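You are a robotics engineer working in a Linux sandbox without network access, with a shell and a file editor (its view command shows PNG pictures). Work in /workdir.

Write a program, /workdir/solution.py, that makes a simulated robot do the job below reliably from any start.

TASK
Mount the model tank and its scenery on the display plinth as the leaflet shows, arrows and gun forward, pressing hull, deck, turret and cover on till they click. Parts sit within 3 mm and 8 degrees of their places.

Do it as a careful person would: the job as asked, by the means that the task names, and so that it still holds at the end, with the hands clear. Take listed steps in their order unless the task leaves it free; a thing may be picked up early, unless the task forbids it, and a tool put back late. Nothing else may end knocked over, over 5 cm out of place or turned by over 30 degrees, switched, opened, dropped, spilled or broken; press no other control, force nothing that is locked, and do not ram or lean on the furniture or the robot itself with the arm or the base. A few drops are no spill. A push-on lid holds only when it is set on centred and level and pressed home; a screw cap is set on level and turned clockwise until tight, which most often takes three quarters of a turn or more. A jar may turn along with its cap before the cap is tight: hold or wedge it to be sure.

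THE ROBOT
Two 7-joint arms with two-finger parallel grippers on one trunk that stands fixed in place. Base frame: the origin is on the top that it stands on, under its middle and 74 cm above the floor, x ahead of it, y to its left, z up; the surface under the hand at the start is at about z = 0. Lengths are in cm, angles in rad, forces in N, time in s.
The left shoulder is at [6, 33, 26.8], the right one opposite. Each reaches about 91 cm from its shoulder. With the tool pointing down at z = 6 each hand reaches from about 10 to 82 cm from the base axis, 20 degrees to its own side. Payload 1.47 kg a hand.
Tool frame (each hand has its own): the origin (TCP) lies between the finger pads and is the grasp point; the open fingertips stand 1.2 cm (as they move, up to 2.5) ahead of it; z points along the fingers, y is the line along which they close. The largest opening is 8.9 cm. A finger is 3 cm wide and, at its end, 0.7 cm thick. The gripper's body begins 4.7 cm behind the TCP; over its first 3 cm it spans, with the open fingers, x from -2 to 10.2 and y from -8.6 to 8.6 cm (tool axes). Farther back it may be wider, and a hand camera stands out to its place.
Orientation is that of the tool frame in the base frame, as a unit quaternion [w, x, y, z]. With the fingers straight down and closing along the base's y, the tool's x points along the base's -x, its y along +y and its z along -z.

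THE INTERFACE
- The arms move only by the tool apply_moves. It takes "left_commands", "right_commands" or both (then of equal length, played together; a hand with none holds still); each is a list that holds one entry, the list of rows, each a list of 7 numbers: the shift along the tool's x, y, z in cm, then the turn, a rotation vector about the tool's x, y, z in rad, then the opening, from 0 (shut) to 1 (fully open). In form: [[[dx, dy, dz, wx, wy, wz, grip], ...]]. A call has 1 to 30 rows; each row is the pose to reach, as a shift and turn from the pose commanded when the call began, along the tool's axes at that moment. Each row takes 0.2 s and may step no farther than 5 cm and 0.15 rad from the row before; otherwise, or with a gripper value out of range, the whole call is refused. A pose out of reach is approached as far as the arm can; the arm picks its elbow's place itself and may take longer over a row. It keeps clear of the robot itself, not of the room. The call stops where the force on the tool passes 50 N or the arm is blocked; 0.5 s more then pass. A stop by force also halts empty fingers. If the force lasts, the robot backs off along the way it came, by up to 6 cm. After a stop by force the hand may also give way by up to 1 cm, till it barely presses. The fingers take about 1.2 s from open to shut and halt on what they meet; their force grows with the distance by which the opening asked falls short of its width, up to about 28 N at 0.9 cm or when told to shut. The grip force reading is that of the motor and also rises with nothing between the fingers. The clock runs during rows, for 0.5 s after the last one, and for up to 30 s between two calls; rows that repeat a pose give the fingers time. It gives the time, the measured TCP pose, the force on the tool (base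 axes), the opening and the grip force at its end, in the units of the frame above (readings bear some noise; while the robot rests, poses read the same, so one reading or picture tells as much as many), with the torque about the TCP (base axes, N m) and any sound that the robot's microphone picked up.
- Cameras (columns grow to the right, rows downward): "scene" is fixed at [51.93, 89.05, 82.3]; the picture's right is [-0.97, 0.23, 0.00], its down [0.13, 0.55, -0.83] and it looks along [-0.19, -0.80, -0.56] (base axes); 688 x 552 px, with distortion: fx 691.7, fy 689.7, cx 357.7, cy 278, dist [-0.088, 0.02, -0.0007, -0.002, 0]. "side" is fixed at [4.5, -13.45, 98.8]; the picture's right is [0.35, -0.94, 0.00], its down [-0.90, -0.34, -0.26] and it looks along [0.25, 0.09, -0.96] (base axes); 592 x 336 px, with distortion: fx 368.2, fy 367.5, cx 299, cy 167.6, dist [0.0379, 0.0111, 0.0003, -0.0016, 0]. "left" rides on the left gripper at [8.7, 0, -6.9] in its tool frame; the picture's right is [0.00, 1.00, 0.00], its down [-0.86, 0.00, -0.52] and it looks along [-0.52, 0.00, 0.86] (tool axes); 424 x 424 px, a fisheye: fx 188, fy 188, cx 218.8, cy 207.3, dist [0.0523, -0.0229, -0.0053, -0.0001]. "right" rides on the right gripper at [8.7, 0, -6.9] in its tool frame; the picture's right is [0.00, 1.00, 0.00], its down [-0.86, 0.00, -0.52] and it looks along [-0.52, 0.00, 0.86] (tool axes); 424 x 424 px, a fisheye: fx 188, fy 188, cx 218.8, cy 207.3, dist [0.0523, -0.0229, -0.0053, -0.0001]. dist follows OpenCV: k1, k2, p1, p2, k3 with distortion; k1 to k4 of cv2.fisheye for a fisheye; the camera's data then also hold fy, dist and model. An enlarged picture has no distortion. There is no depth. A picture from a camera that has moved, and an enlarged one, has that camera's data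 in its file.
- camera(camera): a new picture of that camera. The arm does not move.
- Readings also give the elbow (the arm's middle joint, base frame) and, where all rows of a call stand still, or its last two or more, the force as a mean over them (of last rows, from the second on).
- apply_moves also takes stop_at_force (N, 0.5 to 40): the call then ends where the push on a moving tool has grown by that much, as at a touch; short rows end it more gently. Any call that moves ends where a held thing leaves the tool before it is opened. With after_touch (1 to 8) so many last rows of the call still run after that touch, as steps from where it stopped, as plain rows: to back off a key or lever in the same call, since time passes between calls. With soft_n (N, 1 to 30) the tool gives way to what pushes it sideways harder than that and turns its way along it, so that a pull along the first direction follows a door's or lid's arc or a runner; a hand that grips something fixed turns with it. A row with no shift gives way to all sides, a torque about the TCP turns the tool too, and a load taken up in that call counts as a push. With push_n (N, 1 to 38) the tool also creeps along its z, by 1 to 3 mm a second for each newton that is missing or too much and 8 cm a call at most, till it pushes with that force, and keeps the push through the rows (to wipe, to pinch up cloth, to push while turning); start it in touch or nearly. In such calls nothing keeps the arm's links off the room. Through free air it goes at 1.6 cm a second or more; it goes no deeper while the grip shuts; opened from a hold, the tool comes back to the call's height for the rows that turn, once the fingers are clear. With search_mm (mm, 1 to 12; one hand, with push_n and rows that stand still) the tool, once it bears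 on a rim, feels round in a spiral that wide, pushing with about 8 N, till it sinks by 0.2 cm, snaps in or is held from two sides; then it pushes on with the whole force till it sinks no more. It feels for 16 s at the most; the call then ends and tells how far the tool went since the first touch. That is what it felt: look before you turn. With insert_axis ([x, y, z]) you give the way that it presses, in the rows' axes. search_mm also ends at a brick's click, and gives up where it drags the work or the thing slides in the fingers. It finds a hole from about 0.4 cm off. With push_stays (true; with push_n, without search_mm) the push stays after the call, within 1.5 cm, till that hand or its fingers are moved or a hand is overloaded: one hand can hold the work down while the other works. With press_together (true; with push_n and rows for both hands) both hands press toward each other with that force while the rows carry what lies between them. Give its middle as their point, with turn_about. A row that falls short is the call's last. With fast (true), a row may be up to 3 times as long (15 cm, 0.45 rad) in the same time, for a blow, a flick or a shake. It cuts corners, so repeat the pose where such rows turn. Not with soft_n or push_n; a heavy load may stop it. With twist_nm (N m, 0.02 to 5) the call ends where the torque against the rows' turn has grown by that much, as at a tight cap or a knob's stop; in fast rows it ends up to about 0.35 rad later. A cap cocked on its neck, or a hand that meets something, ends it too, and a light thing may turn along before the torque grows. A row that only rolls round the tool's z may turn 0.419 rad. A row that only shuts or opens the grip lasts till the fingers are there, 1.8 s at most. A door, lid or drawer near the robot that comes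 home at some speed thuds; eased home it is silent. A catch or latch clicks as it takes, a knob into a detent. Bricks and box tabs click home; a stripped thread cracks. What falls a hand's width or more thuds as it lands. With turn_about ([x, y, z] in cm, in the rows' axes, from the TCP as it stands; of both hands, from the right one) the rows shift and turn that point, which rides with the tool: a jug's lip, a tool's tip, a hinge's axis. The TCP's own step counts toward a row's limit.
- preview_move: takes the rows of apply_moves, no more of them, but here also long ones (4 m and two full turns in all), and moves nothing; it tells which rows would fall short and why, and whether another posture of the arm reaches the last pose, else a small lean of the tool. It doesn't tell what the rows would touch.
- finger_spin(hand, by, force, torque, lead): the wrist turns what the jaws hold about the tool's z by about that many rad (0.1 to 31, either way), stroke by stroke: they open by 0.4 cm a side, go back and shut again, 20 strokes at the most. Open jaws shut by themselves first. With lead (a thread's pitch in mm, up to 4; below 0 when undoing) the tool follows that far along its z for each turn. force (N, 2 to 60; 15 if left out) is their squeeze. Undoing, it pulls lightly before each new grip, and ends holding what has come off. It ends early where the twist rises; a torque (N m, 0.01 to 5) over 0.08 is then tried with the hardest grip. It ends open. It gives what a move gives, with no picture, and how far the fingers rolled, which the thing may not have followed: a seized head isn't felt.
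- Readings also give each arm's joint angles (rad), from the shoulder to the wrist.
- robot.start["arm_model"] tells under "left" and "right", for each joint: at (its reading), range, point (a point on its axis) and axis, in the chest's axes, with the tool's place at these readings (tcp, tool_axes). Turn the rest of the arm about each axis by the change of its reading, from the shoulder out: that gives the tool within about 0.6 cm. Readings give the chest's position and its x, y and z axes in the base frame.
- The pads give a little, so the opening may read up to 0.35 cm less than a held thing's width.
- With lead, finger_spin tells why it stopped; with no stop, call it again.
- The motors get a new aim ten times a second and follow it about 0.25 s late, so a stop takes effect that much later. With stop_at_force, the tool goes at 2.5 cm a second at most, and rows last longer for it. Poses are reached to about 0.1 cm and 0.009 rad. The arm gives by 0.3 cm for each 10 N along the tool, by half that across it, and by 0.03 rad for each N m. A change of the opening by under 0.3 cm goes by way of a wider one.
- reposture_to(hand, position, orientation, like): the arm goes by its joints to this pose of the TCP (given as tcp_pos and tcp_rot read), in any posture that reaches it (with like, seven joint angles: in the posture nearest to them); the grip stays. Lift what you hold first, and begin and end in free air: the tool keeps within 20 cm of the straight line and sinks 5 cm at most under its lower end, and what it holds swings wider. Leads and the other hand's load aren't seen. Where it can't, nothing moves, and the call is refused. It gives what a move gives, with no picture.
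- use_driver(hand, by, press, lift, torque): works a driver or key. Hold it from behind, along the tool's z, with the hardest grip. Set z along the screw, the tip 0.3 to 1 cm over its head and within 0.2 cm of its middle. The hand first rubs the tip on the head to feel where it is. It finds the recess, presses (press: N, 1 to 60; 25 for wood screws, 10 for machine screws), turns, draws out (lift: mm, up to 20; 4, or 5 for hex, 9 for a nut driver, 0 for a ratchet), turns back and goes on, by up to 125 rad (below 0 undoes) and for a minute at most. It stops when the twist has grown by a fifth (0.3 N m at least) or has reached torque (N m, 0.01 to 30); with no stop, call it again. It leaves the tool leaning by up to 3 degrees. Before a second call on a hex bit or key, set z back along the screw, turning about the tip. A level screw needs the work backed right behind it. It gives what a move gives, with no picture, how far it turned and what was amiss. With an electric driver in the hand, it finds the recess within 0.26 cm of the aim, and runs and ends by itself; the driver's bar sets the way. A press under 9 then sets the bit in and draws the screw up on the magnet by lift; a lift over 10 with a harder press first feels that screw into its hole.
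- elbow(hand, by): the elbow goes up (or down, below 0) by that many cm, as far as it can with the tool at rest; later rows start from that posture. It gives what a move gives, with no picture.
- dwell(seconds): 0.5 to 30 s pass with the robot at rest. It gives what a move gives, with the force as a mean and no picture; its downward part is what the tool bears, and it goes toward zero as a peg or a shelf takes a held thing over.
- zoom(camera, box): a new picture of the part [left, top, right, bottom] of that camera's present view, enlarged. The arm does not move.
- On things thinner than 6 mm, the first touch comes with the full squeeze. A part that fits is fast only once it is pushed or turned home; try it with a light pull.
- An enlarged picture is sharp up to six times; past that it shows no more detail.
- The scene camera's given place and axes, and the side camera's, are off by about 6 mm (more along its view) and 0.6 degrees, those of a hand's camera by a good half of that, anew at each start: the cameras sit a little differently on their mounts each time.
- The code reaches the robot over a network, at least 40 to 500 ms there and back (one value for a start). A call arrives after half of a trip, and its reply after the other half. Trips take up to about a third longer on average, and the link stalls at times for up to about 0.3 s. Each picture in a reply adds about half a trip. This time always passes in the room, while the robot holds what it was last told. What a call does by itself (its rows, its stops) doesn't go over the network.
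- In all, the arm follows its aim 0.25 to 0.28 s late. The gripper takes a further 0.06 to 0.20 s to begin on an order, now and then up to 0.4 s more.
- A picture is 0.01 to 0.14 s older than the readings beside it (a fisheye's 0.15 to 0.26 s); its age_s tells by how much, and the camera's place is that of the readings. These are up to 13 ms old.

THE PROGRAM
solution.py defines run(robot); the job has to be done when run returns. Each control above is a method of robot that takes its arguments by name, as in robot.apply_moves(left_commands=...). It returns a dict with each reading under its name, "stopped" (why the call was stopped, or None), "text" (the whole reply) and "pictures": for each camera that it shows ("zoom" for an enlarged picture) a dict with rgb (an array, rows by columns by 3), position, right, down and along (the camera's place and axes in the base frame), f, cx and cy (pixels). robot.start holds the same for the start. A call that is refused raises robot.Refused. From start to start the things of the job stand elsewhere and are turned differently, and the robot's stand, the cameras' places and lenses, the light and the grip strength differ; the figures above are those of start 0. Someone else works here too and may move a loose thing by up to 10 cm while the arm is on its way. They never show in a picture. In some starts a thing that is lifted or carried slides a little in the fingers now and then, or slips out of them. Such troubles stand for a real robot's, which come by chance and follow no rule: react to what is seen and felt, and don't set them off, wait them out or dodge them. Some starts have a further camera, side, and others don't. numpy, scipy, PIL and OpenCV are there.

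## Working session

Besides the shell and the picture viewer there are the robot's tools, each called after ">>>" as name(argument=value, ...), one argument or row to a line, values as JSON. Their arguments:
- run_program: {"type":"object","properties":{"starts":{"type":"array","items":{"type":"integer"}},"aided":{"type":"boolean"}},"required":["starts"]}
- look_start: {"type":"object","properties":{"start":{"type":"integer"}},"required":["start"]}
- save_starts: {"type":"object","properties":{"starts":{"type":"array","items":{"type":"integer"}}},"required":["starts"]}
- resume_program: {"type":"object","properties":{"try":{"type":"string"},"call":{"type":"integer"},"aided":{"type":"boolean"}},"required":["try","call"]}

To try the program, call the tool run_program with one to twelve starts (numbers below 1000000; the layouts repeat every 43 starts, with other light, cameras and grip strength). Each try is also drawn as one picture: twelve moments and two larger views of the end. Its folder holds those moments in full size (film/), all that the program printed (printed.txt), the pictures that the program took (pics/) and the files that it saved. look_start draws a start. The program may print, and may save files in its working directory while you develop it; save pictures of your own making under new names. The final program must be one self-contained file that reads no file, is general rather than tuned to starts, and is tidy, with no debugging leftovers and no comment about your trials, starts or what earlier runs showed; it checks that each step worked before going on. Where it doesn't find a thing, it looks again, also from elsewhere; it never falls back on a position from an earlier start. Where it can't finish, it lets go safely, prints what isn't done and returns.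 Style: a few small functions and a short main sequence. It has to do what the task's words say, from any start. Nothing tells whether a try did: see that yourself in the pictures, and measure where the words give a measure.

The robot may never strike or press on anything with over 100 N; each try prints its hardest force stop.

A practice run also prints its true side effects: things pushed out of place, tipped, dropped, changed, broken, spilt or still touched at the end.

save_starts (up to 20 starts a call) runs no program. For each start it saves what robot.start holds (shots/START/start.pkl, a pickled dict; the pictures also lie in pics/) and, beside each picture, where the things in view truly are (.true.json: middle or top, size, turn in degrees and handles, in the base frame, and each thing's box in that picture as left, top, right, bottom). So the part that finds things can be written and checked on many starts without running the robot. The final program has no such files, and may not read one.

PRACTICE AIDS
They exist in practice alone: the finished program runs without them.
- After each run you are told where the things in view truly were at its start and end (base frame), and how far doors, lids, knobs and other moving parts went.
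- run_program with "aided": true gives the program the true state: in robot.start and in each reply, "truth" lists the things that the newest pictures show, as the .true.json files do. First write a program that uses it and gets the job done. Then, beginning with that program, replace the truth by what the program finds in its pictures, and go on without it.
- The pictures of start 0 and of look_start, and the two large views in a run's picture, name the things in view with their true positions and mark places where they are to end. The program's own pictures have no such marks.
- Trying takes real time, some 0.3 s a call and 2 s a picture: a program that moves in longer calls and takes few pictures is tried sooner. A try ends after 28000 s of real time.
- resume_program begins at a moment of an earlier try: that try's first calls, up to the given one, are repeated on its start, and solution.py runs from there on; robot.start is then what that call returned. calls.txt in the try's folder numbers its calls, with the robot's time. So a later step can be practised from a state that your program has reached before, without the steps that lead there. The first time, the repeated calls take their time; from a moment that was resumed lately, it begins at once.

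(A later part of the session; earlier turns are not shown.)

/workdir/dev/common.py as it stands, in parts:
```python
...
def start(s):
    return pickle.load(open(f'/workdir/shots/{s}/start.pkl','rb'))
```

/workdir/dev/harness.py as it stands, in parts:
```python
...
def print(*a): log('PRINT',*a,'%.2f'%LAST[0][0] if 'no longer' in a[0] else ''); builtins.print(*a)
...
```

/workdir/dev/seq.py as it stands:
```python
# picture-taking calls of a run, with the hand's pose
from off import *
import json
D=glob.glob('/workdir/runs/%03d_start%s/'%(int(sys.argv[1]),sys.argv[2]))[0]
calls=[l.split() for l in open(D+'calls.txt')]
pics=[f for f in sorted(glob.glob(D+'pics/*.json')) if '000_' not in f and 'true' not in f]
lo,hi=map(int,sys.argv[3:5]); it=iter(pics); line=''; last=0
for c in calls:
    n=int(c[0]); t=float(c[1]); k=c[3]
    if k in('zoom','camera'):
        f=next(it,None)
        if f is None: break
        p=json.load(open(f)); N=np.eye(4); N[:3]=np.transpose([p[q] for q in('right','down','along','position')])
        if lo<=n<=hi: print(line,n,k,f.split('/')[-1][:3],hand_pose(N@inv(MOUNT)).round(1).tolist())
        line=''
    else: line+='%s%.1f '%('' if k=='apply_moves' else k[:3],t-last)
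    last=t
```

View /workdir/dev/t.png

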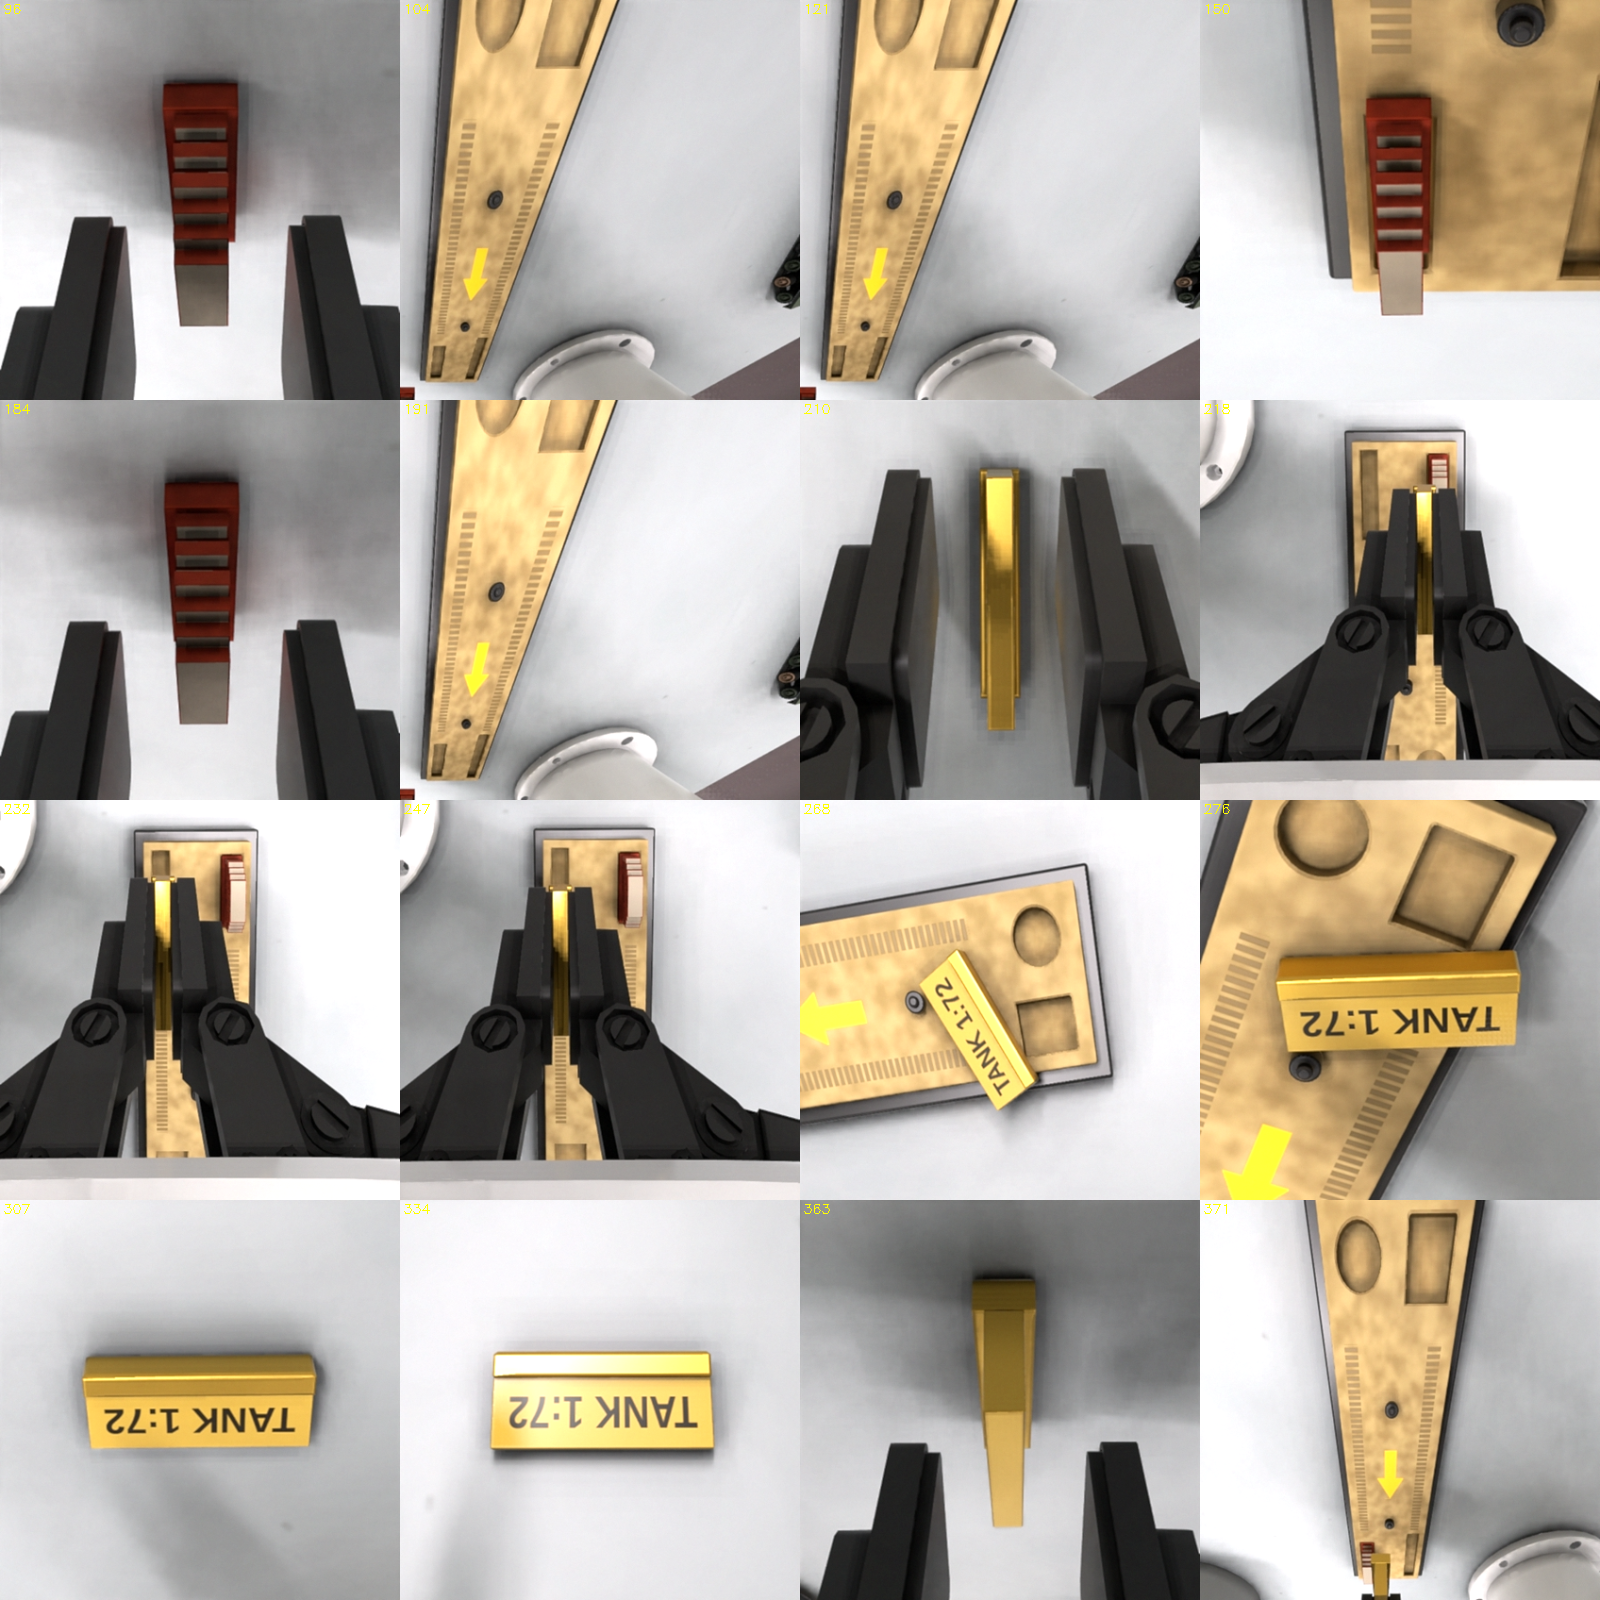

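>>> run_program(
  starts=[1061,1062,1063,1064,1065,1066,1067,1068,1069,1070,1071,1072],
)

```text
start 1061: the program ran to its end; ended at 523 s after 269 calls; force stops 0; side effects: none; picture: runs/070_start1061/film.png
truly, at the start (base frame, cm): display plinth middle [30.6, -10.9, 1.2], turned -90.0 degrees; miniature brick wall middle [22.5, -1.7, 1.2], turned 95.0 degrees; name plate middle [46.1, 11.1, 1.0], turned 117.0 degrees; miniature fir tree middle [17.2, -22.2, 2.1], turned -71.0 degrees; miniature oil drums middle [46.5, -22.1, 0.9], turned -34.0 degrees; tracked lower hull middle [25.4, -30.7, 0.9], turned 130.0 degrees; model deck middle [35.2, -32.9, 0.5], turned -107.0 degrees; model turret middle [41.2, -17.3, 0.7], turned 86.0 degrees; clear display cover middle [27.3, 12.6, 2.9], turned 169.0 degrees; toy tank carton middle [67.0, 29.1, 15.0], turned -92.0 degrees; toy tank carton middle [67.0, 29.5, 5.0], turned -89.0 degrees; display case leaflet middle [64.5, -16.9, 13.3], turned -91.0 degrees; commander figure middle [45.0, 46.0, 1.7], turned -90.0 degrees; turret roof middle [36.6, 45.1, 0.8], turned -84.0 degrees
truly, at the end (base frame, cm): display plinth middle [30.6, -10.9, 1.2], turned -90.0 degrees; miniature brick wall middle [32.3, -3.6, 2.5], turned 90.0 degrees; name plate middle [28.8, -3.9, 2.3], turned 90.0 degrees; miniature fir tree middle [31.9, -18.9, 3.4], turned -129.0 degrees; miniature oil drums middle [29.4, -18.8, 2.2], turned -90.0 degrees; tracked lower hull middle [30.6, -11.7, 2.7], turned -90.0 degrees; model deck middle [30.6, -11.7, 3.8], turned -90.0 degrees; model turret middle [30.6, -8.6, 4.6], turned -90.0 degrees; clear display cover middle [30.6, -10.9, 3.9], turned -90.0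 degrees; toy tank carton middle [67.0, 29.1, 15.0], turned -92.0 degrees; commander figure middle [45.0, 46.0, 1.7], turned -90.0 degrees
All parts are mounted.

start 1062: the program ran to its end; ended at 738 s after 342 calls; force stops 0; side effects: none; picture: runs/070_start1062/film.png
truly, at the start (base frame, cm): display plinth middle [12.8, -16.0, 1.2], turned -93.0 degrees; miniature brick wall middle [33.4, -25.5, 1.2], turned -61.0 degrees; name plate middle [41.8, -33.4, 1.0], turned -149.0 degrees; miniature fir tree middle [19.6, -17.0, 2.1], turned 144.0 degrees; miniature oil drums middle [46.5, -25.3, 0.9], turned -42.0 degrees; tracked lower hull middle [27.5, -37.6, 0.9], turned -10.0 degrees; model deck middle [16.1, -35.3, 0.5], turned -99.0 degrees; model turret middle [26.7, -45.1, 0.7], turned 4.0 degrees; clear display cover middle [32.3, 13.9, 2.9], turned -145.0 degrees; display case leaflet middle [59.3, -17.9, 13.3], turned -91.0 degrees; toy tank carton middle [62.0, 19.1, 15.0], turned -92.0 degrees; toy tank carton middle [62.0, 19.5, 5.0], turned -89.0 degrees
truly, at the end (base frame, cm): display plinth middle [13.1, -15.9, 1.2], turned -92.0 degrees; miniature brick wall middle [15.0, -8.8, 2.5], turned 88.0 degrees; name plate middle [11.5, -9.0, 2.3], turned -92.0 degrees; miniature fir tree middle [14.1, -24.1, 3.4], turned -17.0 degrees; miniature oil drums middle [11.5, -23.9, 2.2], turned -92.0 degrees; tracked lower hull middle [13.1, -16.8, 2.7], turned -92.0 degrees; model deck middle [13.1, -16.7, 3.8], turned -92.0 degrees; model turret middle [13.2, -13.7, 4.6], turned -92.0 degrees; clear display cover middle [13.1, -15.9, 3.9], turned -92.0 degrees; toy tank leaflet middle [58.9, 55.5, 13.3], turned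 -90.0 degrees
All parts are mounted.

start 1063: the program ran to its end; ended at 582 s after 285 calls; force stops 0; side effects: none; picture: runs/070_start1063/film.png
truly, at the start (base frame, cm): display plinth middle [32.0, -0.3, 1.2], turned 167.0 degrees; miniature brick wall middle [30.0, -21.2, 1.2], turned 16.0 degrees; name plate middle [38.4, -10.1, 1.0], turned -41.0 degrees; miniature fir tree middle [46.0, 8.4, 2.1], turned -25.0 degrees; miniature oil drums middle [49.0, -10.7, 0.9], turned 123.0 degrees; tracked lower hull middle [21.3, -31.5, 0.9], turned 5.0 degrees; model deck middle [22.2, -10.6, 0.5], turned 173.0 degrees; model turret middle [38.2, -21.8, 0.7], turned -61.0 degrees; clear display cover middle [28.5, 18.3, 2.9], turned 155.0 degrees; display case leaflet middle [63.0, -4.9, 13.3], turned -90.0 degrees; toy tank carton middle [67.0, 29.1, 15.0], turned -92.0 degrees; toy tank carton middle [67.0, 29.5, 5.0], turned -89.0 degrees
truly, at the end (base frame, cm): display plinth middle [32.3, -0.8, 1.2], turned 168.0 degrees; miniature brick wall middle [39.0, -3.9, 2.5], turned -12.0 degrees; name plate middle [39.4, -0.5, 2.3], turned -12.0 degrees; miniature fir tree middle [24.1, -0.3, 3.4], turned -113.0 degrees; miniature oil drums middle [24.8, 2.2, 2.2], turned -12.0 degrees; tracked lower hull middle [31.5, -0.6, 2.7], turned 168.0 degrees; model deck middle [31.5, -0.6, 3.8], turned 168.0 degrees; model turret middle [34.5, -1.2, 4.6], turned 168.0 degrees; clear display cover middle [32.3, -0.8, 3.9], turned -12.0 degrees; toy tank carton middle [67.0, 29.1, 15.0], turned -92.0 degrees; commander figure middle [45.0, 46.0, 1.7], turned -90.0 degrees
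All parts are mounted.

start 1064: the program ran to its end; ended at 554 s after 290 calls; force stops 0; side effects: none; picture: runs/070_start1064/film.png
truly, at the start (base frame, cm): display plinth middle [37.7, -16.8, 1.2], turned -94.0 degrees; miniature brick wall middle [24.9, 3.5, 1.2], turned 64.0 degrees; name plate middle [47.4, -0.2, 1.0], turned 128.0 degrees; miniature fir tree middle [19.9, -7.5, 2.1], turned 132.0 degrees; miniature oil drums middle [28.3, -7.8, 0.9], turned 74.0 degrees; tracked lower hull middle [33.9, -34.1, 0.9], turned -167.0 degrees; model deck middle [11.7, -19.6, 0.5], turned 45.0 degrees; model turret middle [56.4, -37.4, 0.7], turned 146.0 degrees; clear display cover middle [35.4, 17.6, 2.9], turned 163.0 degrees; display case leaflet middle [64.7, -9.8, 13.3], turned -90.0 degrees; toy tank carton middle [67.0, 29.1, 15.0], turned -92.0 degrees
truly, at the end (base frame, cm): display plinth middle [37.7, -16.9, 1.2], turned -94.0 degrees; miniature brick wall middle [39.9, -9.8, 2.5], turned 86.0 degrees; name plate middle [36.4, -9.9, 2.3], turned 86.0 degrees; miniature fir tree middle [38.5, -25.1, 3.4], turned 74.0 degrees; miniature oil drums middle [35.9, -24.8, 2.2], turned 87.0 degrees; tracked lower hull middle [37.7, -17.7, 2.7], turned -94.0 degrees; model deck middle [37.7, -17.7, 3.8], turned -94.0 degrees; model turret middle [37.9, -14.6, 4.6], turned -94.0 degrees; clear display cover middle [37.7, -16.9, 3.9], turned -94.0 degrees; toy tank carton middle [67.0, 29.1, 15.0], turned -92.0 degrees; commander figure middle [45.0, 46.0, 1.7], turned -90.0 degrees
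Setback: the deck did not show at the expected place.
All parts are mounted.

start 1065: the program ran to its end; ended at 603 s after 303 calls; force stops 0; side effects: none; picture: runs/070_start1065/film.png
truly, at the start (base frame, cm): display plinth middle [21.9, -2.0, 1.2], turned 177.0 degrees; miniature brick wall middle [39.2, 4.1, 1.2], turned -151.0 degrees; name plate middle [15.0, -25.4, 1.0], turned 66.0 degrees; miniature fir tree middle [32.8, -18.8, 2.1], turned -78.0 degrees; miniature oil drums middle [22.3, 18.6, 0.9], turned 36.0 degrees; tracked lower hull middle [18.7, -15.5, 0.9], turned 85.0 degrees; model deck middle [35.0, -13.0, 0.5], turned -175.0 degrees; model turret middle [44.2, -33.6, 0.7], turned -100.0 degrees; clear display cover middle [30.7, 12.2, 2.9], turned -2.0 degrees; display case leaflet middle [59.5, -11.0, 13.3], turned -92.0 degrees; toy tank carton middle [67.0, 29.1, 15.0], turned -92.0 degrees; toy tank carton middle [67.0, 29.5, 5.0], turned -89.0 degrees
truly, at the end (base frame, cm): display plinth middle [22.1, -2.4, 1.2], turned 177.0 degrees; miniature brick wall middle [29.2, -4.4, 2.5], turned 177.0 degrees; name plate middle [29.1, -0.9, 2.3], turned -3.0 degrees; miniature fir tree middle [14.0, -3.3, 3.4], turned -83.0 degrees; miniature oil drums middle [14.2, -0.7, 2.2], turned 177.0 degrees; tracked lower hull middle [21.3, -2.4, 2.7], turned 177.0 degrees; model deck middle [21.3, -2.4, 3.8], turned 177.0 degrees; model turret middle [24.4, -2.5, 4.6], turned 177.0 degrees; clear display cover middle [22.1, -2.4, 3.9], turned -3.0 degrees; toy tank carton middle [67.0, 29.1, 15.0], turned -92.0 degrees; commander figure middle [45.0, 46.0, 1.7], turned -90.0 degrees
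Setback: the fingers met something on their way down to the drums.
All parts are mounted.

start 1066: the program ran to its end; ended at 736 s after 370 calls; force stops 0; side effects: none; picture: runs/070_start1066/film.png
truly, at the start (base frame, cm): display plinth middle [28.6, -2.8, 1.2], turned 14.0 degrees; miniature brick wall middle [43.4, -27.2, 1.2], turned 48.0 degrees; name plate middle [31.5, -15.7, 1.0], turned -38.0 degrees; miniature fir tree middle [46.9, 17.8, 2.1], turned 150.0 degrees; miniature oil drums middle [42.0, -10.2, 0.9], turned -154.0 degrees; tracked lower hull middle [21.1, -30.8, 0.9], turned 110.0 degrees; model deck middle [29.8, -26.7, 0.5], turned -91.0 degrees; model turret middle [17.5, -17.1, 0.7], turned -58.0 degrees; clear display cover middle [39.2, 10.0, 2.9], turned -5.0 degrees; display case leaflet middle [64.4, -6.6, 13.3], turned -91.0 degrees; toy tank carton middle [67.0, 29.1, 15.0], turned -92.0 degrees
truly, at the end (base frame, cm): display plinth middle [29.0, -2.9, 1.2], turned 14.0 degrees; miniature brick wall middle [21.6, -3.0, 2.5], turned 14.0 degrees; name plate middle [22.8, -6.3, 2.3], turned 14.0 degrees; miniature fir tree middle [36.5, 0.4, 3.4], turned 115.0 degrees; miniature oil drums middle [37.1, -2.1, 2.2], turned -166.0 degrees; tracked lower hull middle [29.8, -2.7, 2.7], turned 14.0 degrees; model deck middle [29.8, -2.7, 3.8], turned 14.0 degrees; model turret middle [26.8, -3.4, 4.6], turned 14.0 degrees; clear display cover middle [29.0, -2.9, 3.9], turned 14.0 degrees; toy tank carton middle [67.0, 29.1, 15.0], turned -92.0 degrees; commander figure middle [45.0, 46.0, 1.7], turned -90.0 degrees
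Setback: the drums did not show at the expected place.
Setback: the deck slipped out of the fingers.
All parts are mounted.

start 1067: the program ran to its end; ended at 1292 s after 588 calls; force stops 0; side effects: none; picture: runs/070_start1067/film.png
truly, at the start (base frame, cm): display plinth middle [20.7, -25.8, 1.2], turned -63.0 degrees; miniature brick wall middle [41.8, -28.7, 1.2], turned -161.0 degrees; name plate middle [46.1, -48.1, 1.0], turned 100.0 degrees; miniature fir tree middle [49.2, -17.8, 2.1], turned -51.0 degrees; miniature oil drums middle [33.3, -30.2, 0.9], turned -153.0 degrees; tracked lower hull middle [17.3, -45.8, 0.9], turned 108.0 degrees; model deck middle [31.2, -49.9, 0.5], turned 77.0 degrees; model turret middle [13.4, -55.3, 0.7], turned 2.0 degrees; clear display cover middle [33.6, -6.9, 2.9], turned -92.0 degrees; toy tank carton middle [67.0, 9.1, 15.0], turned -92.0 degrees; toy tank carton middle [67.0, 9.5, 5.0], turned -89.0 degrees; display case leaflet middle [63.9, -27.5, 13.3], turned -90.0 degrees; commander figure middle [45.0, 26.0, 1.7], turned -90.0 degrees; turret roof middle [36.5, 25.1, 0.8], turned -84.0 degrees; toy turret middle [27.0, 25.1, 1.0], turned -95.0 degrees
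truly, at the end (base frame, cm): display plinth middle [33.3, -29.9, 1.2], turned 179.0 degrees; miniature brick wall middle [40.5, -31.7, 2.5], turned -1.0 degrees; name plate middle [40.2, -28.2, 2.3], turned 180.0 degrees; miniature fir tree middle [25.2, -31.1, 3.4], turned 69.0 degrees; miniature oil drums middle [25.3, -28.5, 2.2], turned -1.0 degrees; tracked lower hull middle [32.5, -29.9, 2.7], turned 180.0 degrees; model deck middle [32.5, -29.9, 3.8], turned 180.0 degrees; model turret middle [13.4, -55.3, 0.7], turned 2.0 degrees; clear display cover middle [35.0, -6.5, 2.9], turned -85.0 degrees; toy tank leaflet middle [63.9, 45.5, 13.3], turned -90.0 degrees
Setback: the right arm fell short.
Setback: the plinth did not show at the expected place.
Setback: the plinth did not show at the expected place.
Setback: the deck did not show at the expected place.
Not mounted: deck, turret, cover.

start 1068: the program ran to its end; ended at 791 s after 342 calls; force stops 0; side effects: none; picture: runs/070_start1068/film.png
truly, at the start (base frame, cm): display plinth middle [17.4, -2.4, 1.2], turned 16.0 degrees; miniature brick wall middle [30.4, -11.3, 1.2], turned 7.0 degrees; name plate middle [40.4, -5.5, 1.0], turned -154.0 degrees; miniature fir tree middle [34.4, -2.1, 2.1], turned -141.0 degrees; miniature oil drums middle [33.7, -16.1, 0.9], turned -86.0 degrees; tracked lower hull middle [20.9, -31.5, 0.9], turned -79.0 degrees; model deck middle [28.1, -20.5, 0.5], turned -92.0 degrees; model turret middle [45.0, -14.6, 0.7], turned 106.0 degrees; clear display cover middle [39.8, 19.3, 2.9], turned -57.0 degrees; toy tank carton middle [67.0, 29.1, 15.0], turned -92.0 degrees; display case leaflet middle [64.2, -8.5, 13.3],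 turned -90.0 degrees; toy tank carton middle [67.0, 29.5, 5.0], turned -89.0 degrees; commander figure middle [45.0, 46.0, 1.7], turned -90.0 degrees; turret roof middle [36.6, 45.1, 0.8], turned -84.0 degrees
truly, at the end (base frame, cm): display plinth middle [17.8, -2.4, 1.2], turned 16.0 degrees; miniature brick wall middle [10.5, -2.7, 2.5], turned 16.0 degrees; name plate middle [11.7, -6.0, 2.3], turned 16.0 degrees; miniature fir tree middle [25.2, 1.2, 3.4], turned -60.0 degrees; miniature oil drums middle [25.9, -1.4, 2.2], turned -164.0 degrees; tracked lower hull middle [18.6, -2.1, 2.7], turned 16.0 degrees; model deck middle [18.6, -2.1, 3.8], turned 16.0 degrees; model turret middle [15.7, -3.0, 4.6], turned 16.0 degrees; clear display cover middle [17.8, -2.4, 3.9], turned -164.0 degrees; toy tank carton middle [67.0, 29.1, 15.0], turned -92.0 degrees; commander figure middle [45.0, 46.0, 1.7], turned -90.0 degrees
All parts are mounted.

start 1069: the program ran to its end; ended at 611 s after 305 calls; force stops 0; side effects: none; picture: runs/070_start1069/film.png
truly, at the start (base frame, cm): display plinth middle [26.1, -1.0, 1.2], turned -3.0 degrees; miniature brick wall middle [19.6, 8.2, 1.2], turned -23.0 degrees; name plate middle [29.6, -11.7, 1.0], turned 50.0 degrees; miniature fir tree middle [39.8, -15.4, 2.1], turned -178.0 degrees; miniature oil drums middle [23.9, -9.3, 0.9], turned 28.0 degrees; tracked lower hull middle [16.3, -17.8, 0.9], turned -86.0 degrees; model deck middle [45.0, -17.4, 0.5], turned -94.0 degrees; model turret middle [33.2, -36.5, 0.7], turned -165.0 degrees; clear display cover middle [32.1, 16.3, 2.9], turned -101.0 degrees; display case leaflet middle [60.6, -11.0, 13.3], turned -91.0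 degrees; toy tank carton middle [67.0, 29.1, 15.0], turned -92.0 degrees; toy tank carton middle [67.0, 29.5, 5.0], turned -89.0 degrees; commander figure middle [45.0, 46.0, 1.7], turned -90.0 degrees; turret roof middle [36.6, 45.1, 0.8], turned -84.0 degrees
truly, at the end (base frame, cm): display plinth middle [26.6, -1.2, 1.2], turned -3.0 degrees; miniature brick wall middle [19.5, 0.8, 2.5], turned 177.0 degrees; name plate middle [19.6, -2.7, 2.3], turned -3.0 degrees; miniature fir tree middle [34.7, -0.3, 3.4], turned 126.0 degrees; miniature oil drums middle [34.5, -2.9, 2.2], turned -3.0 degrees; tracked lower hull middle [27.4, -1.3, 2.7], turned -3.0 degrees; model deck middle [27.4, -1.3, 3.8], turned -3.0 degrees; model turret middle [24.3, -1.1, 4.6], turned -3.0 degrees; clear display cover middle [26.6, -1.2, 3.9], turned 177.0 degrees; toy tank carton middle [67.0, 29.1, 15.0], turned -92.0 degrees; commander figure middle [45.0, 46.0, 1.7], turned -90.0 degrees
Setback: the drums did not show at the expected place.
All parts are mounted.

start 1070: the program ran to its end; ended at 613 s after 322 calls; force stops 0; side effects: none; picture: runs/070_start1070/film.png
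truly, at the start (base frame, cm): display plinth middle [25.5, -1.1, 1.2], turned 90.0 degrees; miniature brick wall middle [18.0, -3.5, 1.2], turned -102.0 degrees; name plate middle [37.6, -9.0, 1.0], turned 135.0 degrees; miniature fir tree middle [32.6, -12.0, 2.1], turned -139.0 degrees; miniature oil drums middle [41.2, -16.3, 0.9], turned -137.0 degrees; tracked lower hull middle [31.6, -25.0, 0.9], turned 122.0 degrees; model deck middle [22.9, -29.0, 0.5], turned 92.0 degrees; model turret middle [36.9, -36.4, 0.7], turned 30.0 degrees; clear display cover middle [44.6, 0.8, 2.9], turned 92.0 degrees; display case leaflet middle [63.6, -10.3, 13.3], turned -92.0 degrees; toy tank carton middle [67.0, 24.1, 15.0], turned -92.0 degrees; toy tank carton middle [67.0, 24.5, 5.0], turned -89.0 degrees; turret roof middle [36.5, 40.1, 0.8], turned -84.0 degrees; commander figure middle [45.0, 41.0, 1.7], turned -90.0 degrees
truly, at the end (base frame, cm): display plinth middle [25.9, -0.8, 1.2], turned 90.0 degrees; miniature brick wall middle [24.2, -7.9, 2.5], turned -90.0 degrees; name plate middle [27.6, -7.6, 2.3], turned -90.0 degrees; miniature fir tree middle [24.6, 7.4, 3.4], turned -180.0 degrees; miniature oil drums middle [27.2, 7.2, 2.2], turned -90.0 degrees; tracked lower hull middle [25.9, 0.1, 2.7], turned 90.0 degrees; model deck middle [25.9, 0.0, 3.8], turned 90.0 degrees; model turret middle [25.9, -3.0, 4.6], turned 90.0 degrees; clear display cover middle [25.9, -0.8, 3.9], turned -90.0 degrees; toy tank leaflet middle [63.9, 60.5, 13.3], turned -90.0 degrees
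Setback: the deck slipped out of the fingers.
Setback: the cover slipped out of the fingers.
All parts are mounted.

start 1071: the program ran to its end; ended at 508 s after 264 calls; force stops 0; side effects: none; picture: runs/070_start1071/film.png
truly, at the start (base frame, cm): display plinth middle [16.7, -10.7, 1.2], turned 0.0 degrees; miniature brick wall middle [28.7, -20.9, 1.2], turned -119.0 degrees; name plate middle [36.5, 11.2, 1.0], turned 137.0 degrees; miniature fir tree middle [30.0, 8.0, 2.1], turned -127.0 degrees; miniature oil drums middle [33.3, -3.1, 0.9], turned -108.0 degrees; tracked lower hull middle [25.9, -31.9, 0.9], turned -34.0 degrees; model deck middle [40.1, -26.1, 0.5], turned 75.0 degrees; model turret middle [38.9, -9.1, 0.7], turned -4.0 degrees; clear display cover middle [22.6, 17.9, 2.9], turned 172.0 degrees; display case leaflet middle [58.4, -8.1, 13.3], turned -92.0 degrees; toy tank carton middle [62.0, 29.1, 15.0], turned -92.0 degrees; toy tank carton middle [62.0, 29.5, 5.0], turned -89.0 degrees
truly, at the end (base frame, cm): display plinth middle [16.9, -10.7, 1.2], turned 0.0 degrees; miniature brick wall middle [9.8, -9.0, 2.5], turned 0.0 degrees; name plate middle [10.0, -12.5, 2.3], turned 0.0 degrees; miniature fir tree middle [25.1, -9.4, 3.4], turned -70.0 degrees; miniature oil drums middle [24.9, -12.0, 2.2], turned 180.0 degrees; tracked lower hull middle [17.7, -10.7, 2.7], turned 0.0 degrees; model deck middle [17.7, -10.7, 3.8], turned 0.0 degrees; model turret middle [14.7, -10.7, 4.6], turned 0.0 degrees; clear display cover middle [16.9, -10.7, 3.9], turned 180.0 degrees; toy tank carton middle [62.0, 29.1, 15.0], turned -92.0 degrees; toy tank leaflet middle [58.9, 65.5, 13.3], turned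 -90.0 degrees; commander figure middle [40.0, 46.0, 1.7], turned -90.0 degrees
All parts are mounted.

start 1072: the program ran to its end; ended at 692 s after 305 calls; force stops 0; side effects: none; picture: runs/070_start1072/film.png
truly, at the start (base frame, cm): display plinth middle [26.5, 23.1, 1.2], turned 176.0 degrees; miniature brick wall middle [11.0, -14.3, 1.2], turned 32.0 degrees; name plate middle [22.7, -21.8, 1.0], turned 144.0 degrees; miniature fir tree middle [29.9, -20.1, 2.1], turned 130.0 degrees; miniature oil drums middle [38.1, -8.7, 0.9], turned 34.0 degrees; tracked lower hull middle [45.0, -19.3, 0.9], turned 74.0 degrees; model deck middle [23.4, -8.4, 0.5], turned 148.0 degrees; model turret middle [33.8, -31.9, 0.7], turned 37.0 degrees; clear display cover middle [38.6, 8.5, 2.9], turned 150.0 degrees; display case leaflet middle [63.9, -7.5, 13.3], turned -90.0 degrees; toy tank carton middle [67.0, 29.1, 15.0], turned -92.0 degrees; turret roof middle [36.6, 45.1, 0.8], turned -84.0 degrees; commander figure middle [45.0, 46.0, 1.7], turned -90.0 degrees; toy tank carton middle [67.0, 29.5, 5.0], turned -89.0 degrees; toy turret middle [27.0, 45.1, 1.0], turned -95.0 degrees
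truly, at the end (base frame, cm): display plinth middle [26.8, 23.1, 1.2], turned 177.0 degrees; miniature brick wall middle [33.9, 20.9, 2.5], turned -4.0 degrees; name plate middle [33.8, 24.5, 2.3], turned 176.0 degrees; miniature fir tree middle [18.6, 22.2, 3.4], turned 98.0 degrees; miniature oil drums middle [18.9, 24.8, 2.2], turned 177.0 degrees; tracked lower hull middle [26.0, 23.1, 2.7], turned 176.0 degrees; model deck middle [26.0, 23.1, 3.8], turned 177.0 degrees; model turret middle [29.1, 22.9, 4.6], turned 177.0 degrees; clear display cover middle [26.8, 23.1, 3.9], turned 177.0 degrees; toy tank carton middle [67.0, 29.1, 15.0], turned -92.0 degrees; commander figure middle [45.0, 46.0, 1.7], turned -90.0 degrees
All parts are mounted.
```

View /workdir/runs/070_start1067/film.png

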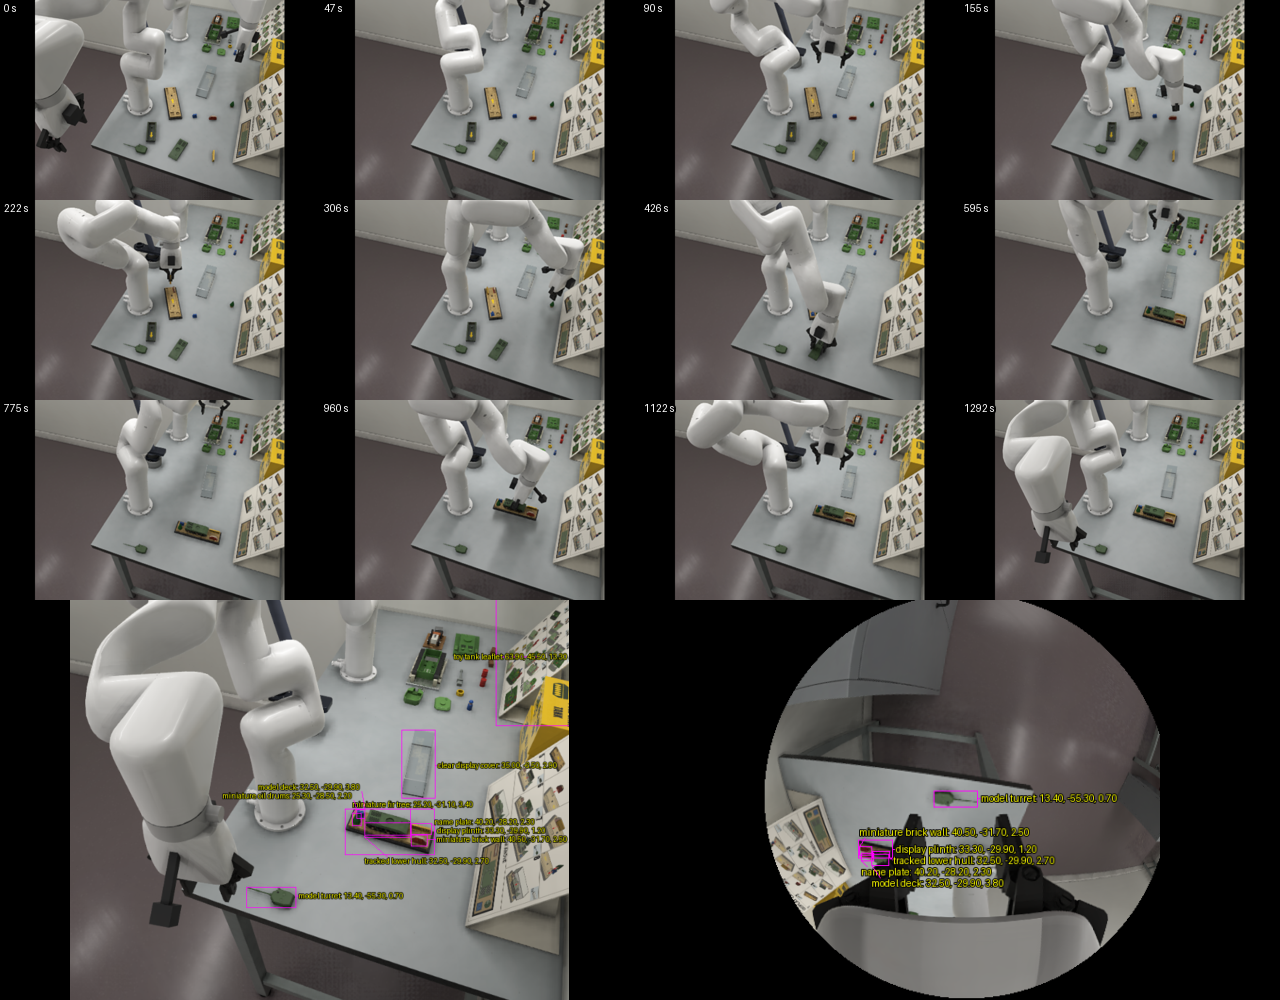

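```bash
cd /workdir/dev; python3 seq.py 70 1067 49 600
```

```text
2.7  49 zoom 064 [27.1, -2.3, 27.0, 1.6, -0.0]
pre1.2 3.6 6.7  53 zoom 070 [24.9, -23.1, 10.2, 2.8, 0.0]
pre0.2 4.0  56 zoom 073 [20.3, -18.1, 13.9, 1.3, 0.0]
pre0.2 elb1.5 3.2  60 zoom 078 [26.6, -31.4, 13.8, 1.3, 0.0]
pre0.2 4.0  63 zoom 081 [25.0, -26.0, 10.1, 0.5, -0.0]
pre0.1 4.1  66 zoom 085 [18.6, -16.6, 13.9, -0.3, 0.0]
pre0.2 4.4  69 zoom 088 [23.5, -20.5, 10.2, -1.8, -0.0]
2.1 pre0.3 5.1  73 zoom 093 [41.2, -28.4, 10.3, 0.3, 0.2]
1.4 3.7  76 zoom 096 [41.7, -28.7, 4.0, 0.3, 0.2]
2.1 1.4 1.3 1.7 2.0 3.8  83 zoom 105 [18.9, -18.6, 10.8, -1.1, 0.2]
1.4 3.8 1.2 3.9 1.8 2.7 4.6 1.1 1.2 1.9 1.1 pre0.1 3.9  97 zoom 121 [45.5, -47.6, 10.4, -1.4, -0.4]
1.4 3.6  100 zoom 125 [46.2, -48.0, 4.1, -1.4, -0.4]
2.1 1.4 1.4 1.6 2.1 6.7 1.4  108 zoom 134 [16.1, -17.3, 11.2, 2.0, -0.2]
1.6 3.4 1.3 2.7 1.9 2.9 4.6 0.7 1.1 1.8 1.1 pre0.1 5.0  122 zoom 150 [32.8, -29.9, 10.2, 0.4, -0.2]
1.4 3.6  125 zoom 153 [33.3, -30.2, 4.0, 0.5, -0.2]
2.0 1.4 1.4 1.6 2.0 5.0  132 zoom 161 [23.3, -33.5, 10.8, -1.1, -0.2]
1.4 3.4 1.2 4.7 1.8 3.0 4.6 1.7 1.0 2.0 1.5 pre0.1 6.6 1.5  147 zoom 178 [48.8, -17.2, 9.9, 2.5, 0.0]
1.4 3.6  150 zoom 182 [49.4, -17.8, 3.8, 2.6, -0.0]
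2.0 1.4 1.3 1.7 2.0 5.0  157 zoom 190 [25.6, -32.5, 10.6, 0.5, 0.0]
1.4 4.6 1.2 5.1 1.8 4.1 1.3 1.8 1.8 elb1.5 4.4  169 zoom 203 [26.9, -36.7, 27.0, 1.6, 0.0]
 170 zoom 204 [26.9, -36.7, 27.0, 1.6, 0.0]
 171 zoom 205 [26.9, -36.7, 27.0, 1.6, 0.0]
 172 zoom 206 [26.9, -36.7, 27.0, 1.6, 0.0]
 173 zoom 207 [26.9, -36.7, 27.0, 1.6, 0.0]
1.5 pre0.2 6.0 6.6  178 zoom 213 [16.8, -45.5, 10.1, -1.2, -0.5]
1.4 3.7  181 zoom 216 [17.4, -45.7, 4.0, -1.3, -0.5]
2.0 1.9 0.9 1.6 2.1 6.6 1.5  189 zoom 225 [24.4, -23.7, 11.5, 2.0, -0.2]
1.8 3.4 4.5 1.3 2.1 4.6 1.1 1.2 1.8 1.4 pre0.1 3.2  202 zoom 239 [30.6, -49.6, 10.0, 1.3, -0.4]
1.4 3.6  205 zoom 242 [31.2, -49.8, 3.8, 1.4, -0.4]
2.0 1.8 1.4 1.6 2.1 6.2  212 zoom 250 [24.4, -26.6, 11.2, -1.1, -0.3]
1.6 2.6 4.8 1.4 1.6 1.0 1.6 2.0 1.4 rep1.7 5.0  224 camera 263 [27.1, -46.7, 27.0, 1.6, -0.0]
3.1  226 zoom 265 [26.9, -24.3, 26.8, 1.6, 0.0]
2.7  228 zoom 267 [26.7, -11.2, 27.1, 1.6, -0.0]
9.7 pre0.1 3.3 6.7  233 zoom 273 [21.4, -26.9, 9.9, 2.0, 0.4]
1.3 2.3 1.8 1.4 2.2 2.3 1.4 1.4 1.7 5.0 3.3 1.2 1.7 1.4 5.6  249 camera 290 [27.0, -39.7, 27.1, 1.6, 0.0]
3.1  251 zoom 292 [27.0, -45.2, 26.8, 1.6, 0.0]
3.9  253 zoom 294 [27.0, -21.1, 27.0, 1.6, 0.0]
3.6  255 zoom 297 [27.0, -19.2, 26.9, 1.6, -0.0]
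3.9  257 zoom 299 [27.0, -43.2, 27.0, 1.6, 0.0]
10.1  259 zoom 301 [27.1, -31.7, 27.1, 1.6, -0.0]
3.9  261 zoom 303 [26.9, -55.7, 26.9, 1.6, 0.0]
4.8  263 camera 305 [27.0, -17.9, 26.9, 1.6, -0.0]
3.1  265 zoom 307 [27.0, -21.8, 27.0, 1.6, 0.0]
3.9  267 zoom 310 [27.0, -45.7, 27.1, 1.6, -0.0]
3.5  269 zoom 312 [27.0, -44.6, 27.0, 1.6, 0.0]
3.9  271 zoom 314 [27.1, -20.6, 26.9, 1.6, -0.0]
10.0  273 zoom 316 [26.9, -9.7, 27.0, 1.6, -0.0]
3.9  275 zoom 318 [27.0, -33.6, 27.0, 1.6, -0.0]
4.7  277 camera 320 [27.1, -61.7, 26.9, 1.6, 0.0]
5.5  279 camera 323 [26.7, 4.1, 27.0, 1.6, -0.0]
3.1  281 camera 325 [27.1, 21.4, 27.1, 1.6, -0.0]
4.5  283 zoom 327 [27.1, -21.4, 27.1, 1.6, 0.0]
3.9  285 zoom 329 [27.2, -45.8, 26.9, 1.6, 0.0]
3.6  287 zoom 331 [26.9, -36.7, 26.9, 1.6, 0.0]
1.4 2.6  290 camera 334 [27.0, -31.7, 26.9, 1.6, 0.0]
3.2  292 zoom 336 [27.1, -24.5, 27.0, 1.6, -0.0]
2.6  294 zoom 338 [27.0, -39.5, 27.0, 1.6, -0.0]
5.6  296 camera 341 [26.9, -46.7, 27.0, 1.6, -0.0]
3.1  298 zoom 343 [26.9, -27.6, 27.0, 1.6, -0.0]
2.7  300 zoom 345 [27.1, -14.5, 27.2, 1.6, -0.0]
9.7 pre0.1 3.7 6.7  305 zoom 350 [37.3, -29.1, 9.6, 0.0, 0.0]
1.3 2.3 1.8 1.4 1.4 1.6 1.3 1.4 1.6 2.7 3.2 1.3 1.6 1.4 5.6  321 camera 367 [27.0, -39.7, 27.0, 1.6, -0.0]
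3.0  323 zoom 369 [27.0, -32.4, 26.9, 1.6, -0.0]
3.9  325 zoom 371 [27.0, -56.4, 27.1, 1.6, -0.0]
3.6  327 zoom 373 [26.9, -45.5, 26.9, 1.6, 0.0]
3.9  329 zoom 376 [26.8, -21.4, 27.0, 1.6, 0.0]
9.5  331 zoom 378 [27.2, -31.5, 27.0, 1.6, -0.0]
3.8  333 zoom 380 [27.2, -55.7, 27.1, 1.6, -0.0]
3.5  335 camera 382 [27.0, -61.7, 27.1, 1.6, -0.0]
3.1  337 zoom 384 [27.1, -55.8, 26.9, 1.6, 0.0]
3.7  339 zoom 386 [27.0, -31.7, 26.9, 1.6, 0.0]
3.7  341 zoom 388 [27.1, -31.7, 27.0, 1.6, 0.0]
3.7  343 zoom 390 [26.9, -55.7, 27.1, 1.6, 0.0]
4.7  345 camera 393 [27.2, -17.9, 26.9, 1.6, 0.0]
3.1  347 zoom 395 [27.0, -21.8, 27.1, 1.6, 0.0]
3.9  349 zoom 397 [26.9, -45.9, 27.0, 1.6, 0.0]
9.2  351 zoom 399 [27.0, -45.9, 27.0, 1.6, 0.0]
3.9  353 zoom 401 [27.2, -21.8, 26.9, 1.6, -0.0]
9.1  355 zoom 403 [26.9, -33.8, 27.0, 1.6, -0.0]
4.0  357 zoom 405 [27.1, -9.7, 26.9, 1.6, -0.0]
3.5  359 camera 407 [26.8, 4.4, 27.1, 1.6, -0.0]
3.0  361 camera 410 [27.1, 21.0, 26.9, 1.6, -0.0]
5.5  363 zoom 412 [27.0, -31.4, 27.0, 1.6, -0.0]
3.9  365 zoom 414 [27.0, -55.6, 27.0, 1.6, -0.0]
3.4  367 zoom 416 [26.9, -39.7, 27.1, 1.6, 0.0]
1.3 2.7  370 camera 419 [27.0, -31.7, 26.9, 1.6, 0.0]
3.1  372 zoom 421 [27.0, -34.5, 27.0, 1.6, 0.0]
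2.7  374 zoom 423 [26.9, -49.5, 27.0, 1.6, -0.0]
6.0  376 camera 425 [27.0, -46.7, 27.1, 1.6, -0.0]
3.0  378 zoom 427 [26.9, -38.5, 27.1, 1.6, -0.0]
2.7  380 zoom 429 [27.0, -25.5, 27.1, 1.6, -0.0]
8.5 pre0.1 3.6 6.8  385 zoom 435 [36.4, -38.8, 9.6, 0.0, -0.0]
1.3 2.5 1.8 2.0 1.3 1.6 1.4 1.3 1.7 2.6 3.2 1.1 1.6 1.4 5.7  401 camera 451 [27.0, -39.6, 26.9, 1.6, 0.0]
3.1  403 zoom 454 [27.0, -46.3, 27.0, 1.6, 0.0]
3.9  405 zoom 456 [26.9, -22.2, 26.9, 1.6, -0.0]
7.4 pre0.2 4.9 6.7  410 zoom 461 [32.9, -29.9, 9.5, 0.0, -0.0]
1.4 2.4 1.8 1.4 1.4 1.6 1.4 0.8 1.7 2.6 3.4 1.6 1.6 1.6 5.7  426 camera 478 [27.0, -31.8, 27.0, 1.6, 0.0]
3.1  428 zoom 480 [26.9, -26.5, 27.0, 1.6, 0.0]
2.7  430 zoom 482 [26.9, -41.5, 26.9, 1.6, -0.0]
8.1 pre0.1 4.8 6.7  435 zoom 487 [32.5, -29.9, 9.9, 0.0, -0.2]
1.3 2.4 1.9 1.9 0.8 1.7 1.3 1.3 1.7 2.6 3.5 1.5 1.7 1.4 5.6  451 camera 504 [27.0, -24.7, 26.9, 1.6, -0.0]
3.0  453 zoom 506 [27.1, -31.1, 26.9, 1.6, -0.0]
2.6  455 zoom 508 [27.0, -18.1, 26.9, 1.6, -0.0]
8.0 pre0.1 4.8 6.7  460 zoom 513 [32.5, -30.0, 9.9, 0.0, 0.2]
1.1 1.2 1.4 5.7  465 camera 518 [27.0, -39.5, 27.1, 1.6, 0.0]
3.0  467 zoom 521 [26.9, -46.3, 26.9, 1.6, -0.0]
3.9  469 zoom 523 [27.0, -22.3, 27.0, 1.6, 0.0]
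6.6 pre0.1 4.9 6.7  474 zoom 528 [32.4, -29.9, 9.6, -0.0, -0.0]
1.4 2.4 1.9 1.9 1.4 1.6 1.3 1.4 1.6 2.6 3.4 1.3 1.6 1.4 5.7  490 camera 545 [27.1, -31.7, 27.1, 1.6, 0.0]
3.0  492 zoom 547 [26.8, -26.5, 27.0, 1.6, -0.0]
2.7  494 zoom 549 [26.9, -41.4, 27.0, 1.6, -0.0]
8.8 pre0.1 4.8 6.7  499 zoom 554 [32.7, -29.9, 10.1, -0.0, -0.4]
1.3 2.5 1.8 1.4 1.4 1.6 1.4 1.4 1.6 2.6 3.3 1.0 1.6 1.7 5.6  515 camera 571 [27.0, -24.7, 26.9, 1.6, -0.0]
3.0  517 zoom 573 [26.9, -30.9, 27.0, 1.6, -0.0]
2.7  519 zoom 575 [27.0, -17.8, 26.9, 1.6, -0.0]
8.6 pre0.1 4.8 6.8  524 zoom 580 [32.4, -30.1, 9.9, -0.0, -0.2]
1.3 2.5 1.8 1.9 1.4 2.2 1.0 1.3 1.7 2.6 3.0 1.1 1.6 1.4 5.7  540 camera 596 [27.0, -39.7, 26.9, 1.6, 0.0]
3.1  542 zoom 599 [27.0, -46.3, 27.1, 1.6, 0.0]
3.9  544 zoom 601 [27.1, -22.2, 27.0, 1.6, 0.0]
7.3 pre0.1 4.8 6.8  549 zoom 606 [32.5, -29.9, 9.9, 0.0, 0.2]
1.3 2.4 1.9 1.9 1.4 1.6 1.3 1.4 1.6 2.6 3.4 1.3 1.6 1.7 5.6  565 camera 622 [27.0, -31.6, 27.0, 1.6, -0.0]
3.0  567 zoom 624 [27.0, -26.3, 27.0, 1.6, 0.0]
2.7  569 zoom 626 [27.1, -41.3, 26.9, 1.6, -0.0]
9.4 pre0.2 4.8 6.8  574 zoom 632 [32.4, -29.8, 9.6, 0.0, 0.0]
```

```bash
cd /workdir/dev; sed -n 210,224p ../runs/070_start1067/calls.txt; cat > ../solution.py <<'E'
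def run(robot):
    print("\n".join(l for l in robot.start["text"].splitlines() if not l.startswith(("left","chest")))[:1200])
E
```

```text
210 430.6 s apply_moves
211 436.8 s apply_moves
212 437.0 s zoom
213 438.6 s apply_moves
214 441.2 s apply_moves
215 446.0 s apply_moves
216 447.4 s apply_moves
217 449.0 s apply_moves
218 450.0 s apply_moves
219 451.6 s apply_moves
220 453.6 s apply_moves
221 455.0 s apply_moves
222 456.7 s reposture_to
223 461.7 s apply_moves
224 461.8 s camera
```

>>> resume_program(
  try="070_start1067",
  call=218,
)

```text
start 1067: the program ran to its end; ended at 450 s after 0 calls; force stops 0; side effects: none; picture: runs/071_start1067/film.png
truly, at the start (base frame, cm): display plinth middle [20.7, -25.8, 1.2], turned -63.0 degrees; miniature brick wall middle [41.8, -28.7, 1.2], turned -161.0 degrees; name plate middle [46.1, -48.1, 1.0], turned 100.0 degrees; miniature fir tree middle [49.2, -17.8, 2.1], turned -51.0 degrees; miniature oil drums middle [33.3, -30.2, 0.9], turned -153.0 degrees; tracked lower hull middle [17.3, -45.8, 0.9], turned 108.0 degrees; model deck middle [31.2, -49.9, 0.5], turned 77.0 degrees; model turret middle [13.4, -55.3, 0.7], turned 2.0 degrees; clear display cover middle [33.6, -6.9, 2.9], turned -92.0 degrees; toy tank carton middle [67.0, 9.1, 15.0], turned -92.0 degrees; toy tank carton middle [67.0, 9.5, 5.0], turned -89.0 degrees; display case leaflet middle [63.9, -27.5, 13.3], turned -90.0 degrees; commander figure middle [45.0, 26.0, 1.7], turned -90.0 degrees; turret roof middle [36.5, 25.1, 0.8], turned -84.0 degrees; toy turret middle [27.0, 25.1, 1.0], turned -95.0 degrees
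truly, at the end (base frame, cm): display plinth middle [20.9, -25.9, 1.2], turned -63.0 degrees; miniature brick wall middle [19.1, -18.8, 2.5], turned 117.0 degrees; name plate middle [16.2, -20.5, 2.3], turned -63.0 degrees; miniature fir tree middle [25.7, -32.6, 3.4], turned -173.0 degrees; miniature oil drums middle [23.3, -33.6, 2.2], turned 117.0 degrees; tracked lower hull middle [21.2, -26.6, 2.7], turned -63.0 degrees; model deck middle [21.2, -26.7, 3.9], turned -64.0 degrees; model turret middle [13.4, -55.3, 0.7], turned 2.0 degrees; clear display cover middle [33.6, -6.9, 2.9], turned -92.0 degrees; display case leaflet middle [63.9, -27.5, 13.3], turned -90.0 degrees; toy tank leaflet middle [63.9, 45.5, 13.3], turned -90.0 degrees
time_s: 450.0
right_tcp_pos: [21.22, -26.6, 6.88]
right_tcp_rot: [-0.099, 0.836, -0.515, -0.161]
right_force: [0.7, 0.0, -0.4]
right_mean force: [-0.01, 0.02, 0.05]
right_torque: [-0.01, 0.0, -0.01]
right_width: 4.7
right_finger_force: 0.1
right_joint angles: [-0.066, -0.784, 0.087, 3.164, 0.478, 0.998, 0.784]
right_elbow: [-10.95, -31.67, 51.37]
right joints allow a turn about the tool's z of: [0.0, -3.84]
```

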